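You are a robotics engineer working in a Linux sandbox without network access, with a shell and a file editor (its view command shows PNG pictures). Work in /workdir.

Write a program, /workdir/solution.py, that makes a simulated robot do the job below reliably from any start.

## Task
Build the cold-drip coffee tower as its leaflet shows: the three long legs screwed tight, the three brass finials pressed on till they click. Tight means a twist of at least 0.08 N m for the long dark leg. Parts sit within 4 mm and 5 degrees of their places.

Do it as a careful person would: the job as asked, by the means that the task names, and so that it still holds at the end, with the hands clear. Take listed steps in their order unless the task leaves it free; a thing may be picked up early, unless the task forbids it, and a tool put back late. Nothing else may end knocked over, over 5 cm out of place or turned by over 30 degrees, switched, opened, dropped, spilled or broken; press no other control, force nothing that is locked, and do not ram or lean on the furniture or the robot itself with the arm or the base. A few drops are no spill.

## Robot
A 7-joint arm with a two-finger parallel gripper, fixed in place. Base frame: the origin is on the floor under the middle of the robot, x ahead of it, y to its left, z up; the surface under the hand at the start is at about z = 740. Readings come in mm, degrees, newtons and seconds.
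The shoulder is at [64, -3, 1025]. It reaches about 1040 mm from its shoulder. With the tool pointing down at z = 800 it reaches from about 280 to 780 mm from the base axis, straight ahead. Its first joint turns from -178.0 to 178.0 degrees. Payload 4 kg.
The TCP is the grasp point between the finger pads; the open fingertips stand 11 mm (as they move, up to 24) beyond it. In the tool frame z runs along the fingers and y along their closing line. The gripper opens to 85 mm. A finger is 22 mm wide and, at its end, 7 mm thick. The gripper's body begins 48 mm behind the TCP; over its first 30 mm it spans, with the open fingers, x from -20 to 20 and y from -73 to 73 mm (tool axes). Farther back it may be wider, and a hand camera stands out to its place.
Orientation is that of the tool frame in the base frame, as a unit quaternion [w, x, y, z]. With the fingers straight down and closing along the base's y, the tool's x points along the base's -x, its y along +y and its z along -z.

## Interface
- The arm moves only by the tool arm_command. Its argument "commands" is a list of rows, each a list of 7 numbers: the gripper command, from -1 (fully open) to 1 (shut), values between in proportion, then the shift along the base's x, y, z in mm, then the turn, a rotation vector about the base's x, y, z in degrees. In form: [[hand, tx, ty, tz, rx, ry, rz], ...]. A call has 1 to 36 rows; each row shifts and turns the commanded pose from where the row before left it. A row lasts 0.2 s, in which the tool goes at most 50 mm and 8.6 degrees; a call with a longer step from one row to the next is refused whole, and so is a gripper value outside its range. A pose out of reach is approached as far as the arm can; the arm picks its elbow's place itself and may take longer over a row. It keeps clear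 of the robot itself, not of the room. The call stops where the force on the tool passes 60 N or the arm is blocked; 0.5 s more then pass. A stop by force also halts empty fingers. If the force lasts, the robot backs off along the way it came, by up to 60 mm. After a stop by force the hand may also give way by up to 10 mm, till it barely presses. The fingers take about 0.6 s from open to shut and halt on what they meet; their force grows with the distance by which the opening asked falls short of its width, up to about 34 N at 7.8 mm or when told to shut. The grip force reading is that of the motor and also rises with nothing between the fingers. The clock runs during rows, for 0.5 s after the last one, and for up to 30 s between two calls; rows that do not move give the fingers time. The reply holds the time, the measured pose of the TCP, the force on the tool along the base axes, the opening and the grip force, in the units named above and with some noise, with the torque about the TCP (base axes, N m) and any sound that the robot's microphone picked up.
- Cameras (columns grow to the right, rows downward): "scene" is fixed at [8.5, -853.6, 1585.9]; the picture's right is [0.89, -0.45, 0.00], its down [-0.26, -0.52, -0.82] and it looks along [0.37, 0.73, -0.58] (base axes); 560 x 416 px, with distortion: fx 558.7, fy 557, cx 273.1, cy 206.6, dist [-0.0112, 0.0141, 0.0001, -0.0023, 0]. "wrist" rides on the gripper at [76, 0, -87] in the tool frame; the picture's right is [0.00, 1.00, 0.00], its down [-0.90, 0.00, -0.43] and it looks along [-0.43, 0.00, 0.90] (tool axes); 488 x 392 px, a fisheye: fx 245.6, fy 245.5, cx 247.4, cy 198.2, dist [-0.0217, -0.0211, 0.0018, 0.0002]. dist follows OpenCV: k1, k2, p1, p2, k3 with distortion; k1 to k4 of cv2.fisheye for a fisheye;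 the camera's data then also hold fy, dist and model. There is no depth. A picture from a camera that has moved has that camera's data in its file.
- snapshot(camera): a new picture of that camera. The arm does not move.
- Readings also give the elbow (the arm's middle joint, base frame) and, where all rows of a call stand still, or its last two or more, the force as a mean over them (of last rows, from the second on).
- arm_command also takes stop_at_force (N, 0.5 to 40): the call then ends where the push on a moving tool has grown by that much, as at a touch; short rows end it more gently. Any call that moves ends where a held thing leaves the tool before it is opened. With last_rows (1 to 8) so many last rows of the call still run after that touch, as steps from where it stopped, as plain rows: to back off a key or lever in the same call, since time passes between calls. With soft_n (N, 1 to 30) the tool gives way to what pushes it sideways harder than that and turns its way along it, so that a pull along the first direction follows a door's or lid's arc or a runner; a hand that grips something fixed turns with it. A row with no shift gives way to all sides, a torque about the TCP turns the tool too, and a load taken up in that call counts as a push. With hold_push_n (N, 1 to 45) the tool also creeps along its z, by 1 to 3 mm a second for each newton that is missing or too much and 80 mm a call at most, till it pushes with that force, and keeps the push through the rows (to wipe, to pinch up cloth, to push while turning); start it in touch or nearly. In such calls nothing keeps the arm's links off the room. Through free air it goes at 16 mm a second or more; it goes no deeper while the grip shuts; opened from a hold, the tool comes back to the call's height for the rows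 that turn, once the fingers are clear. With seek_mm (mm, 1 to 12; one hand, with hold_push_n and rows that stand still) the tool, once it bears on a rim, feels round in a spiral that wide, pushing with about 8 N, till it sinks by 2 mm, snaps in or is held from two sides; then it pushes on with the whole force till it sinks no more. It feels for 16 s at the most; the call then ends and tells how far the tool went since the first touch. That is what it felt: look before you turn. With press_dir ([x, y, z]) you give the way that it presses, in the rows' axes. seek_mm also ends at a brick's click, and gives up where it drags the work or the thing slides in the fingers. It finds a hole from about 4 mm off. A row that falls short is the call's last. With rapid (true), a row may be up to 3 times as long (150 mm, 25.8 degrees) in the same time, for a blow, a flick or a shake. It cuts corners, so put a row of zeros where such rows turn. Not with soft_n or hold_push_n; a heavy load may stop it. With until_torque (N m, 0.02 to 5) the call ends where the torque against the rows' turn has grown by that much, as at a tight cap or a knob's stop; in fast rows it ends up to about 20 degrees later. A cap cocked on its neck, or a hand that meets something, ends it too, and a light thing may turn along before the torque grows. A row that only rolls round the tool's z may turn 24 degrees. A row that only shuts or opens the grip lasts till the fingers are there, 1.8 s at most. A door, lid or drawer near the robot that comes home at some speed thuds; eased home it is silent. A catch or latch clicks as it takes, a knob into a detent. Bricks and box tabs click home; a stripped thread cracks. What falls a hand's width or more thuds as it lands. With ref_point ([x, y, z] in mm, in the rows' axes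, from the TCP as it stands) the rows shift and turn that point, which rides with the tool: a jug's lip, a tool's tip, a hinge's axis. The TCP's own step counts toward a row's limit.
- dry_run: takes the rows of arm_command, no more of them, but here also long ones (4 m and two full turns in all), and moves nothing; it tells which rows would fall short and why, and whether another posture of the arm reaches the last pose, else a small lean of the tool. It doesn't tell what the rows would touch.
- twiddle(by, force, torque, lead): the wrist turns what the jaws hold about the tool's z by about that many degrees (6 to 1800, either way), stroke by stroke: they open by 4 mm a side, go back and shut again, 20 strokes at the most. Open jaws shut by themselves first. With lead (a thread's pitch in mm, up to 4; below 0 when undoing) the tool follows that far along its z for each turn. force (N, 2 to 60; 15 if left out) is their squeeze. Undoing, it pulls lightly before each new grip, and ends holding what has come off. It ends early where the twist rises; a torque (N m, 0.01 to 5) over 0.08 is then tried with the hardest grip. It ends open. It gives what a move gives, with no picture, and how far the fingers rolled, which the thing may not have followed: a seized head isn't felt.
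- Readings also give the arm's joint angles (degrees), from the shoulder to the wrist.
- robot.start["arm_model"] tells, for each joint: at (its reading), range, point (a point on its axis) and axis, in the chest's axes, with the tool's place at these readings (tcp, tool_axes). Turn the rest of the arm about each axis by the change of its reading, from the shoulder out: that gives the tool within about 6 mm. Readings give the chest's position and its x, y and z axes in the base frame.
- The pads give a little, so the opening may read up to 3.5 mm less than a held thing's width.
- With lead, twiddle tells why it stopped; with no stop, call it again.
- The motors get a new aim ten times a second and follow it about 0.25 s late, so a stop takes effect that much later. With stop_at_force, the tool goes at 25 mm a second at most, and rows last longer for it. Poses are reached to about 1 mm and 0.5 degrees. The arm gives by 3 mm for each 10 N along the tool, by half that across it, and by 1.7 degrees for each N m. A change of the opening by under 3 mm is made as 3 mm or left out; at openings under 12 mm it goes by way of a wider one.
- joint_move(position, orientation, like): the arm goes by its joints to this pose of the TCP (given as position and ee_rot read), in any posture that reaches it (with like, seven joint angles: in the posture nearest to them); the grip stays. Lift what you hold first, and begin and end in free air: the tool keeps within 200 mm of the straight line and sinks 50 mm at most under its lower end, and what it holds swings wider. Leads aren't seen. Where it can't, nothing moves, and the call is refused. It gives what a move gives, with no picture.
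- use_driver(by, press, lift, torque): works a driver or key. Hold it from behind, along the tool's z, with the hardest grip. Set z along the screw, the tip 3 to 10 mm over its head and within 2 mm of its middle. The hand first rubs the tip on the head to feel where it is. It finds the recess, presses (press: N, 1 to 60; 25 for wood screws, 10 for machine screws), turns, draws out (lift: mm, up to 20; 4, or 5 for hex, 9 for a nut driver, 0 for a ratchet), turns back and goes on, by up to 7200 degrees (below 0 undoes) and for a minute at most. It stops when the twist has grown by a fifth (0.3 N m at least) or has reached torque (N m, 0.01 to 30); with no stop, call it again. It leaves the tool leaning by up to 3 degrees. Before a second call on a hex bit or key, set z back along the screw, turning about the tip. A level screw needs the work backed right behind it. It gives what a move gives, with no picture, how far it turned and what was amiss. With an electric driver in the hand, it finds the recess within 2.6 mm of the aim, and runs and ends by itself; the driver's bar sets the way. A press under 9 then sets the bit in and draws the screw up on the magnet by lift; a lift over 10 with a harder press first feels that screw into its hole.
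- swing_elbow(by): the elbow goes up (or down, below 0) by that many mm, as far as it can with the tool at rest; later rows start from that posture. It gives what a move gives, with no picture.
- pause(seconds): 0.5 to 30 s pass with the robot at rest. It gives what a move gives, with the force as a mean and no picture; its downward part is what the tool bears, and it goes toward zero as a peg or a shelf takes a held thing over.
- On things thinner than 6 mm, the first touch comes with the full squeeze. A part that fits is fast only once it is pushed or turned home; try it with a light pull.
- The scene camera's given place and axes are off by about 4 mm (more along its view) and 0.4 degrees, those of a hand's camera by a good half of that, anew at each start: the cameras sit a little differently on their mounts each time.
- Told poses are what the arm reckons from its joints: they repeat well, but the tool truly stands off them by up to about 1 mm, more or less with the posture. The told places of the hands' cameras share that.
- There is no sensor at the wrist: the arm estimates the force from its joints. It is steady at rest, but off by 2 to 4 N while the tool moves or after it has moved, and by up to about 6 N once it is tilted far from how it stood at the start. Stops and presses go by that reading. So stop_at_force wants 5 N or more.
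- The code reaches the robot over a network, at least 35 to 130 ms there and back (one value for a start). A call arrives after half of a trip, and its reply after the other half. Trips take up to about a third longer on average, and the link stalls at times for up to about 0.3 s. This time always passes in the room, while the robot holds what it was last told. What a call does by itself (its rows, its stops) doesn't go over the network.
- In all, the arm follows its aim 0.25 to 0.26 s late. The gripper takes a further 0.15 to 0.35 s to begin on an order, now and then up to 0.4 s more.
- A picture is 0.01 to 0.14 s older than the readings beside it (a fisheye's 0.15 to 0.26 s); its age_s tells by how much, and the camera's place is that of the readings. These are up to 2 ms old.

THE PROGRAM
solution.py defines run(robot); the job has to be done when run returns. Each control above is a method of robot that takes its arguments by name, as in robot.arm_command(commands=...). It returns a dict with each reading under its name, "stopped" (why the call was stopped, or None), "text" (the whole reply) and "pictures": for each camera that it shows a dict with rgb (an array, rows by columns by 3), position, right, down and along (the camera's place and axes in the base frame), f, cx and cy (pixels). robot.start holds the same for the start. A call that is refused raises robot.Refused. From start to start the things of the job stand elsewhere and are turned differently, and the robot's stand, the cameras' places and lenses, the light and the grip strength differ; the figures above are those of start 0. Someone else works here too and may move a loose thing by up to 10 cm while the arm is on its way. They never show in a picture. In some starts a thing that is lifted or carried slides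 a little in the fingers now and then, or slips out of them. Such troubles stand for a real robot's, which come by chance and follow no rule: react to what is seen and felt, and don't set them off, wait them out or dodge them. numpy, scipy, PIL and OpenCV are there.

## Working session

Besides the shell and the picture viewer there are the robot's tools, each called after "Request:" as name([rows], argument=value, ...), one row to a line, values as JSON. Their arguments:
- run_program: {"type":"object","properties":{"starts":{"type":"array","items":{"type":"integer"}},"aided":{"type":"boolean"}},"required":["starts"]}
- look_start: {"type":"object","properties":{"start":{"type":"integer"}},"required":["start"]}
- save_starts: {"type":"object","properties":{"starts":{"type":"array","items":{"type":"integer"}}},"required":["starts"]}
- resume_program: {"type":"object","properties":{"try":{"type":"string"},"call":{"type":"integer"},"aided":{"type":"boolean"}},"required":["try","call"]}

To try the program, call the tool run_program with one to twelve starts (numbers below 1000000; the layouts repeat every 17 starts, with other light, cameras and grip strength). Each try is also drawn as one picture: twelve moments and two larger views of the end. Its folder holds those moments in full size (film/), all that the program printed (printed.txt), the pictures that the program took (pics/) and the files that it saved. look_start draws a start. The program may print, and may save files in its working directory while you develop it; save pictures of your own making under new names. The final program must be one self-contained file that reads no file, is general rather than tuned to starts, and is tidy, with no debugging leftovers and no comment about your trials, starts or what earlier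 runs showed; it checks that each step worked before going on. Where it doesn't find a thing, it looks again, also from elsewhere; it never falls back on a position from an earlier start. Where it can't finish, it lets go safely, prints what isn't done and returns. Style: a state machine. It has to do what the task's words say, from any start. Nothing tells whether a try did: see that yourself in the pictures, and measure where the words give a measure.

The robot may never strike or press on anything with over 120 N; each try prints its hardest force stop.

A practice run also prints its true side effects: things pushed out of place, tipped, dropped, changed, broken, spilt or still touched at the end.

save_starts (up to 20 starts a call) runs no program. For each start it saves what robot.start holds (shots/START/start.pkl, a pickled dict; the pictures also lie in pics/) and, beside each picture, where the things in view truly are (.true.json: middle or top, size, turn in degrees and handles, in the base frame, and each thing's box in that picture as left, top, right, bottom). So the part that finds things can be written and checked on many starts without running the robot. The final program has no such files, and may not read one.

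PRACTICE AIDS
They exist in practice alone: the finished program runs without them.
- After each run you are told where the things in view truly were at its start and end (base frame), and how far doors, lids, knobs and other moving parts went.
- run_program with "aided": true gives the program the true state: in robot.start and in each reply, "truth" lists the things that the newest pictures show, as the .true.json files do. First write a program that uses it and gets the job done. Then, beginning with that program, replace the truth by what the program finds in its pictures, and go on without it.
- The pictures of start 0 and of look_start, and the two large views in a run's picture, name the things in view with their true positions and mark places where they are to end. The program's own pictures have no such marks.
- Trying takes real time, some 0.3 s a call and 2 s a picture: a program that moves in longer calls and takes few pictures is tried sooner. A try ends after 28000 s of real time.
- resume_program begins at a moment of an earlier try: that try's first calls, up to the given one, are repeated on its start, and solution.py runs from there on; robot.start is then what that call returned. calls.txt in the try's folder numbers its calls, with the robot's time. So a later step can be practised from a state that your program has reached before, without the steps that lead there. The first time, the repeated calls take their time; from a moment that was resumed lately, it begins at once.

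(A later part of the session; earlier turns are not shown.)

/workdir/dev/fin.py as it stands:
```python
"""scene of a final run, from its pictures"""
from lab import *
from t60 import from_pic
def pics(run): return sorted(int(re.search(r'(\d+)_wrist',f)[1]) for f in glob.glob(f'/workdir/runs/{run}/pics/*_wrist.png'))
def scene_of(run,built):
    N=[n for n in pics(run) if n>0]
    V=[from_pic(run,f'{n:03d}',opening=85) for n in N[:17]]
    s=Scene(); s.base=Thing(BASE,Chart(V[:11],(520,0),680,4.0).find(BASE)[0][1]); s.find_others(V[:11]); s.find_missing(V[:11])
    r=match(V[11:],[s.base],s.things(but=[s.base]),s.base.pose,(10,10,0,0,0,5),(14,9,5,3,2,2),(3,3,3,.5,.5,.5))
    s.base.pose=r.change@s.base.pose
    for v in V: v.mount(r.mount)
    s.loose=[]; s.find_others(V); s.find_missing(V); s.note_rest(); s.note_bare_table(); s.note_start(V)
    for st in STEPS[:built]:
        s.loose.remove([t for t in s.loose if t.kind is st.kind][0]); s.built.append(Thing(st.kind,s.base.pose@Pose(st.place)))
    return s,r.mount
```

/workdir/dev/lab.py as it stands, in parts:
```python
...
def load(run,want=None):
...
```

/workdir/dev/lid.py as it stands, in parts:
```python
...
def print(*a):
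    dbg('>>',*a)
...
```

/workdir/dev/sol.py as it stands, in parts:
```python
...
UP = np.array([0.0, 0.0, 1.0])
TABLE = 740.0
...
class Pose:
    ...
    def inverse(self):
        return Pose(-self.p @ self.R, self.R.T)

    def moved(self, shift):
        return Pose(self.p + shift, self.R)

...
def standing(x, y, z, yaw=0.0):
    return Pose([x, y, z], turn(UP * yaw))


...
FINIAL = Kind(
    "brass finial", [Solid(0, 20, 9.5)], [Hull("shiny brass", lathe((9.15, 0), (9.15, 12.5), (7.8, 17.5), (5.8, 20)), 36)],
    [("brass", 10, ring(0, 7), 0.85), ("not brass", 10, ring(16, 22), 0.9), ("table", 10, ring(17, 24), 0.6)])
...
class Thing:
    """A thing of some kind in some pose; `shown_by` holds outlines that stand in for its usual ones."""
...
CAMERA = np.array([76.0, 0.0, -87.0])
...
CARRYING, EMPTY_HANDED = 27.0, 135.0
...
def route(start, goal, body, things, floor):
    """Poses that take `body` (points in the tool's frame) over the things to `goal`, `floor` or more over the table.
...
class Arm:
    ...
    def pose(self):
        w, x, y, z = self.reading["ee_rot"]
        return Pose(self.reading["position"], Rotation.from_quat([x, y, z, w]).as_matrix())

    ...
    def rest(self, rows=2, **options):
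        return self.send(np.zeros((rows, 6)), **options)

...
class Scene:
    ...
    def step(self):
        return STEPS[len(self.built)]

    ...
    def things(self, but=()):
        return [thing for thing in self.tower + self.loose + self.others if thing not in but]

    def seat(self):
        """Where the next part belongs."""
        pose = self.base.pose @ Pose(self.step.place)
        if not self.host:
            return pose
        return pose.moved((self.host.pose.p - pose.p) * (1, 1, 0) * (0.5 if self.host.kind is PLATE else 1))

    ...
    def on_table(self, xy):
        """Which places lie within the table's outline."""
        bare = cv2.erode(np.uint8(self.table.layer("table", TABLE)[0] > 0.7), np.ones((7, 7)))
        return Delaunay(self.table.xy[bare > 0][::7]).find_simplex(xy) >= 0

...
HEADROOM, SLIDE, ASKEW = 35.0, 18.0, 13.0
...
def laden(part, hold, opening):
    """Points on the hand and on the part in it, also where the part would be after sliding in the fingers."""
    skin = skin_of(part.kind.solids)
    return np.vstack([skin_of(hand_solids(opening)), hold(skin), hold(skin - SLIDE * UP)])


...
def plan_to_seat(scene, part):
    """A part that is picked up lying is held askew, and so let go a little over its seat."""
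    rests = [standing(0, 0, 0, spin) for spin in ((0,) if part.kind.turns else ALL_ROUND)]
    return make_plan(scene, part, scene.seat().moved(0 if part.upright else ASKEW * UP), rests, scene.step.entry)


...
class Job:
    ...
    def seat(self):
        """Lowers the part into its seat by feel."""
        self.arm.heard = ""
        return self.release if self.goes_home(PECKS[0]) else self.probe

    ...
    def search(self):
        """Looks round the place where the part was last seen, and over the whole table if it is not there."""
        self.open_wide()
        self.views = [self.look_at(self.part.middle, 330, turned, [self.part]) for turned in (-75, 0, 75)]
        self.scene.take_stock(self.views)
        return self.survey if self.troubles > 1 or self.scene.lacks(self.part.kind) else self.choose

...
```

```bash
cd /workdir/dev; cat > /tmp/r42.py <<'E'
from fin import *
import json
run='037_start42'
s,m=scene_of(run,12)
C=np.array([[0,1,0],[-.902,0,-.431],[-.431,0,.902]]).T
def tool(n):
    d=json.load(open(f'/workdir/runs/{run}/pics/{n:03d}_wrist.json'))
    R=np.array([d['right'],d['down'],d['along']]).T
    U,_,W=np.linalg.svd(R@C.T); R=U@W
    return Pose(np.array(d['position'])-R@CAMERA,R)
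for n in (718,729,919,940): t=tool(n); print(n,t.p.round(1),t.R[:,2].round(2),t.yaw)
t=tool(940)
part=Thing(FINIAL,standing(t.p[0],t.p[1],TABLE))
s.loose=[x for x in s.loose if x.kind is not FINIAL]+[part]
plan=plan_to_seat(s,part); print(plan.grip,(part.pose@plan.tool).p,(part.pose@plan.tool).yaw)
hold=t.inverse()@part.pose
goal=(s.seat()@plan.rest@plan.tool).moved((s.step.entry+HEADROOM)*UP)
P=route(t.moved(20*UP),goal,laden(part,hold,19),s.things(but=[part]),CARRYING)
xy=s.table.xy; on=s.on_table(xy); off=xy[~on]
for p in P: print(p.p.round(0), s.on_table(p.p[None,:2]), round(np.linalg.norm(off-p.p[:2],axis=-1).min()))
E
PYTHONPATH=. python /tmp/r42.py
```

```text
Traceback (most recent call last):
  File "/tmp/r42.py", line 1, in <module>
    from fin import *
  File "/workdir/dev/fin.py", line 2, in <module>
    from lab import *
  File "/workdir/dev/lab.py", line 3, in <module>
    import numpy as np, cv2
ModuleNotFoundError: No module named 'cv2'
```

```bash
cd /workdir/dev; echo $PYTHONPATH; cp /tmp/r42.py r42.py; python r42.py
```

```text
718 [ 502.1 -104.3  801.4] [ 0.13 -0.22 -0.97] 119.93638261491726
729 [ 502.9 -102.8  769.2] [ 0.13 -0.22 -0.97] 119.91285156034989
919 [ 461.  -121.1  799.3] [ 0. -0. -1.] 44.99912707717927
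940 [ 460.5 -121.5  767.2] [ 0. -0. -1.] 44.97894614559554
Grip(middle=(0, 0, 9), depth=6.4, width=19, play=16, yaws=(0, 15, 30, 45, 60, 75, 90, 105, 120, 135, 150, 165, 180, 195, 210, 225, 240, 255, 270, 285, 300, 315, 330, 345), cost=0.0, tilt=0.0, aside=0.0, roll=0.0) [ 460.53 -121.46  766.71] 45.00000000000001
[ 461. -121.  977.] [ True] 110
[ 468. -125.  987.] [ True] 118
[ 475. -128.  998.] [ True] 125
[ 483. -132. 1018.] [ True] 133
[ 490. -135. 1038.] [ True] 141
[ 498. -138. 1038.] [ True] 148
[ 505. -142. 1038.] [ True] 156
[ 512. -146. 1038.] [ True] 164
[ 520. -149. 1038.] [ True] 172
[ 527. -153. 1038.] [ True] 179
[ 535. -156. 1038.] [ True] 187
[ 542. -160. 1038.] [ True] 195
[ 549. -164. 1038.] [ True] 203
[ 556. -168. 1038.] [ True] 210
[ 564. -171. 1038.] [ True] 218
[ 571. -175. 1038.] [ True] 226
[ 578. -179. 1038.] [ True] 234
[ 585. -183. 1038.] [ True] 242
[ 593. -187. 1049.] [ True] 250
[ 600. -191. 1049.] [ True] 258
[ 607. -195. 1049.] [ True] 266
[ 614. -199. 1049.] [ True] 274
[ 621. -203. 1052.] [ True] 281
[ 621. -203. 1052.] [ True] 281
```

```bash
cd /workdir/dev; cat > side.py <<'E'
import sys,glob,re,json,cv2,numpy as np
# for each run: the closest wrist pictures of the red lid and of the filter disc in their seats, just before the next part covers them
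runs={'037_start44':(625,96),'037_start37':(575,296),'037_start39':(526,195),'037_start46':(625,194),'037_start50':(526,245)}
rows=[]
for run,(x,y) in runs.items():
    F=sorted((int(re.search(r'(\d+)_wrist',f)[1]),f) for f in glob.glob(f'/workdir/runs/{run}/pics/*_wrist.json'))
    row=[]
    for z in (846.,940.):
        P=np.array([x,y,z]); c=[]
        for n,f in F:
            d=json.load(open(f)); R=np.array([d['right'],d['down'],d['along']]); q=R@(P-np.array(d['position']))
            ang=np.degrees(np.arctan2(np.hypot(*q[:2]),q[2])); dist=np.linalg.norm(q)
            if ang<2.5 and n>100: c.append((n,f,d,q,dist))
        print(run,z,[(k[0],round(k[4])) for k in c])
        for n,f,d,q,dist in c[:2]:
            im=cv2.imread(f.replace('.json','.png')); u,v=int(d['cx']+d['f']*q[0]/q[2]),int(d['cy']+d['f']*q[1]/q[2])
            im=cv2.resize(im[v-80:v+80,u-80:u+80],(320,320),interpolation=cv2.INTER_CUBIC); cv2.putText(im,f'{run[4:]} {n}',(3,16),0,.6,(0,255,255),2); row.append(im)
        while len(row)%2 or not row: row.append(np.zeros((320,320,3),np.uint8))
    while len(row)<4: row.append(np.zeros((320,320,3),np.uint8))
    rows.append(np.hstack(row))
cv2.imwrite('/workdir/tmp/a.png',np.vstack(rows))
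E
python side.py
```

```text
037_start44 846.0 [(570, 304)]
037_start44 940.0 [(496, 131), (570, 212)]
037_start37 846.0 [(410, 155)]
037_start37 940.0 [(471, 130)]
037_start39 846.0 [(337, 156)]
037_start39 940.0 [(405, 132), (408, 131)]
037_start46 846.0 [(377, 159)]
037_start46 940.0 [(438, 131)]
037_start50 846.0 [(342, 159)]
037_start50 940.0 [(423, 131), (426, 132)]
```

View /workdir/tmp/a.png

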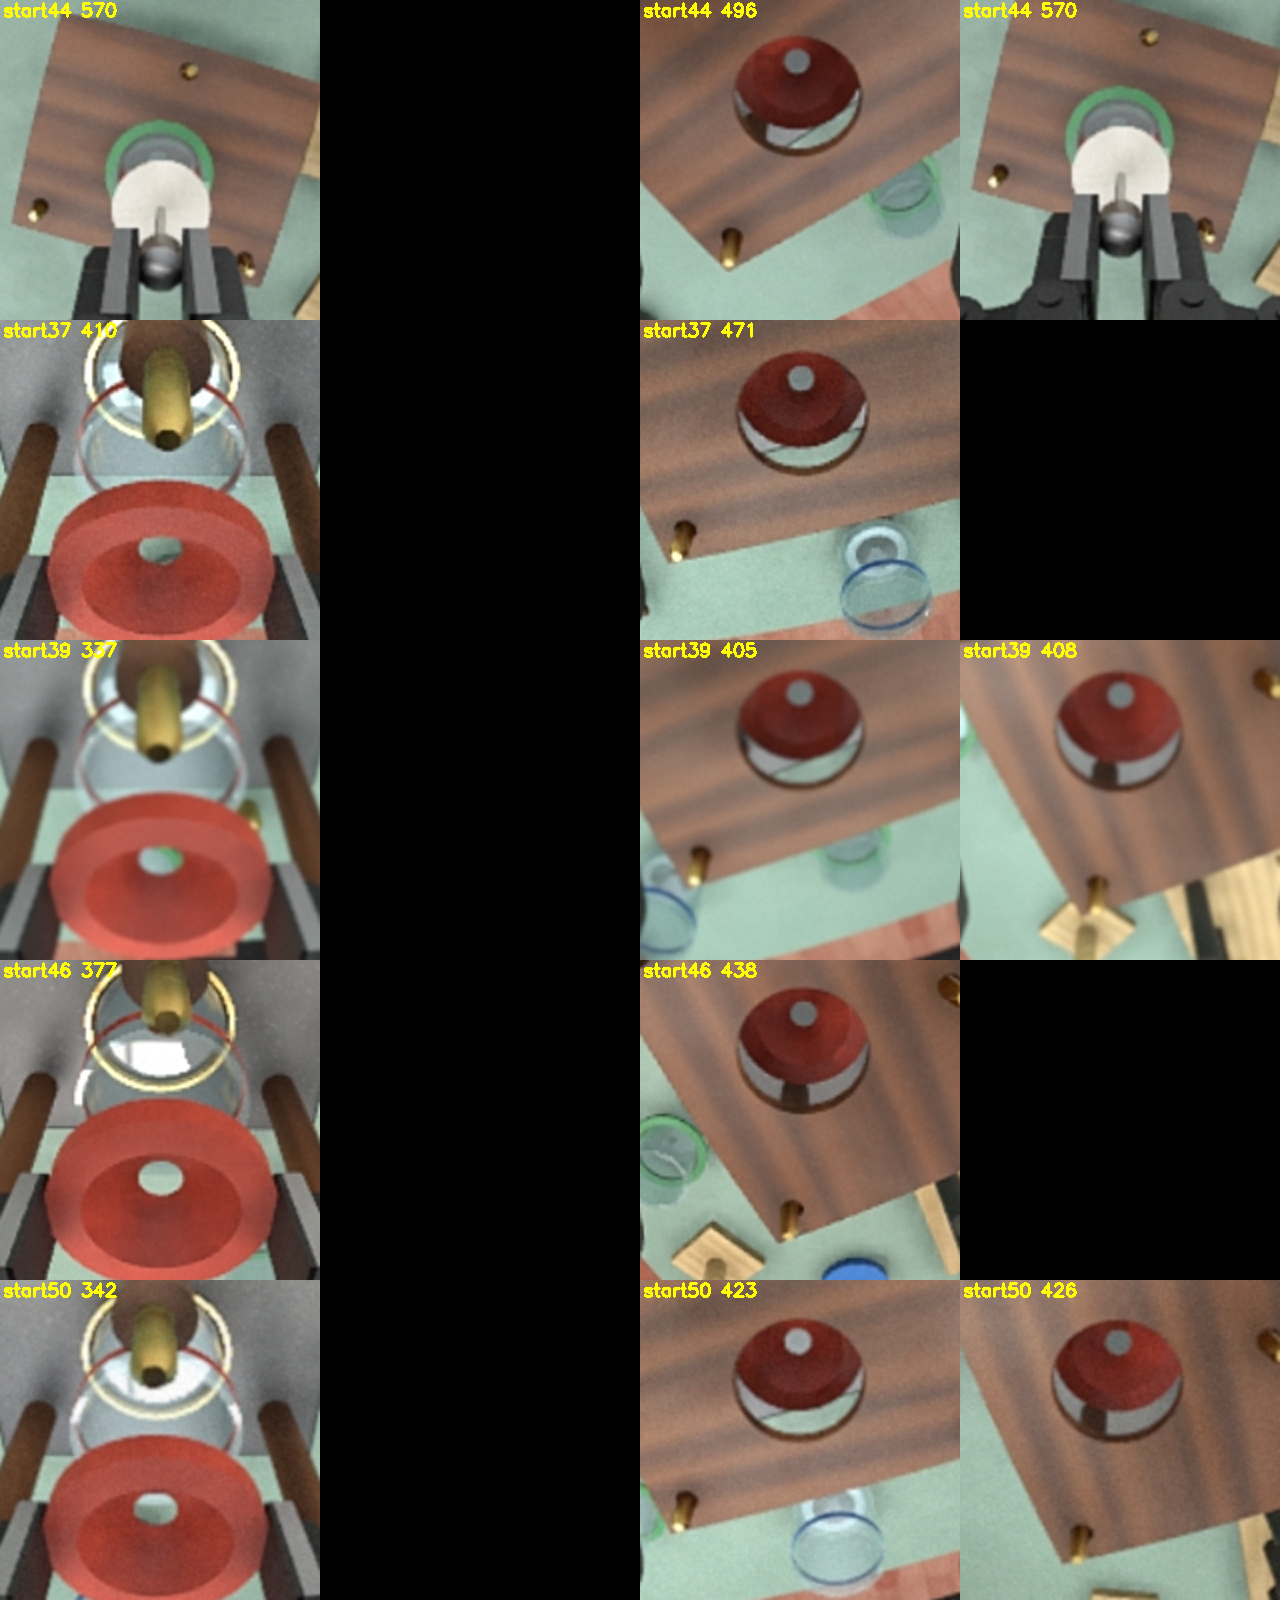

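```bash
cd /workdir; python - <<'E'
import glob,re,json,cv2,numpy as np
rows=[]
for run,(x,y) in {'037_start39':(526,195),'037_start50':(526,245)}.items():
    F=sorted((int(re.search(r'(\d+)_wrist',f)[1]),f) for f in glob.glob(f'runs/{run}/pics/*_wrist.json'))
    P=np.array([x,y,905.]); c=[]
    for n,f in F:
        d=json.load(open(f)); R=np.array([d['right'],d['down'],d['along']]); q=R@(P-np.array(d['position']))
        if 500<n<700 and np.degrees(np.arctan2(np.hypot(*q[:2]),q[2]))<16: c.append((n,f,d,q))
    row=[]
    for n,f,d,q in c[:5]:
        im=cv2.imread(f.replace('.json','.png')); u,v=int(d['cx']+d['f']*q[0]/q[2]),int(d['cy']+d['f']*q[1]/q[2])
        im=cv2.resize(im[v-70:v+70,u-70:u+70],(320,320),interpolation=cv2.INTER_CUBIC); cv2.putText(im,f'{run[4:]} {n}',(3,16),0,.6,(0,255,255),2); row.append(im)
    while len(row)<5: row.append(np.zeros((320,320,3),np.uint8))
    rows.append(np.hstack(row))
cv2.imwrite('tmp/a.png',np.vstack(rows))
E
md5sum solution.py runs/037_start50/solution.py runs/036_start*/solution.py; grep -n -E "open\(|truth|pickle|imwrite|json|start ?[0-9]" solution.py; python -m py_compile solution.py && echo compiles; cat runs/036_start*/printed.txt
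```

```text
698e0e100d468c3209b3f6c1297b3a60  solution.py
698e0e100d468c3209b3f6c1297b3a60  runs/037_start50/solution.py
698e0e100d468c3209b3f6c1297b3a60  runs/036_start19/solution.py
698e0e100d468c3209b3f6c1297b3a60  runs/036_start23/solution.py
698e0e100d468c3209b3f6c1297b3a60  runs/036_start24/solution.py
698e0e100d468c3209b3f6c1297b3a60  runs/036_start30/solution.py
698e0e100d468c3209b3f6c1297b3a60  runs/036_start32/solution.py
698e0e100d468c3209b3f6c1297b3a60  runs/036_start35/solution.py
compiles
the tower is built
trouble with part 8: the arm was stopped on its way: stopped in row 4: the held thing left the tool; the commanded pose is now the measured one
trouble with part 8: the filter disc has slipped out of the fingers
the tower is built
the tower is built
the tower is built
the tower is built
the tower is built
```

View /workdir/tmp/a.png

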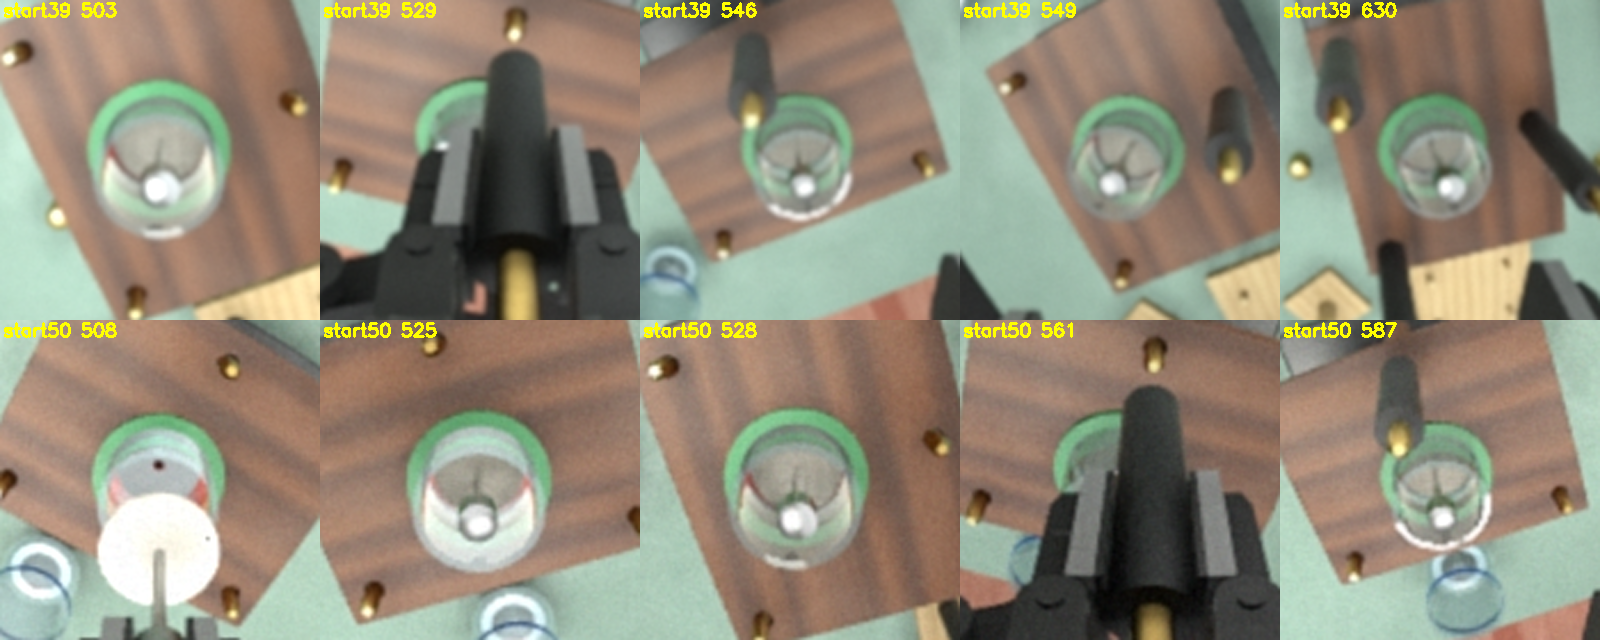

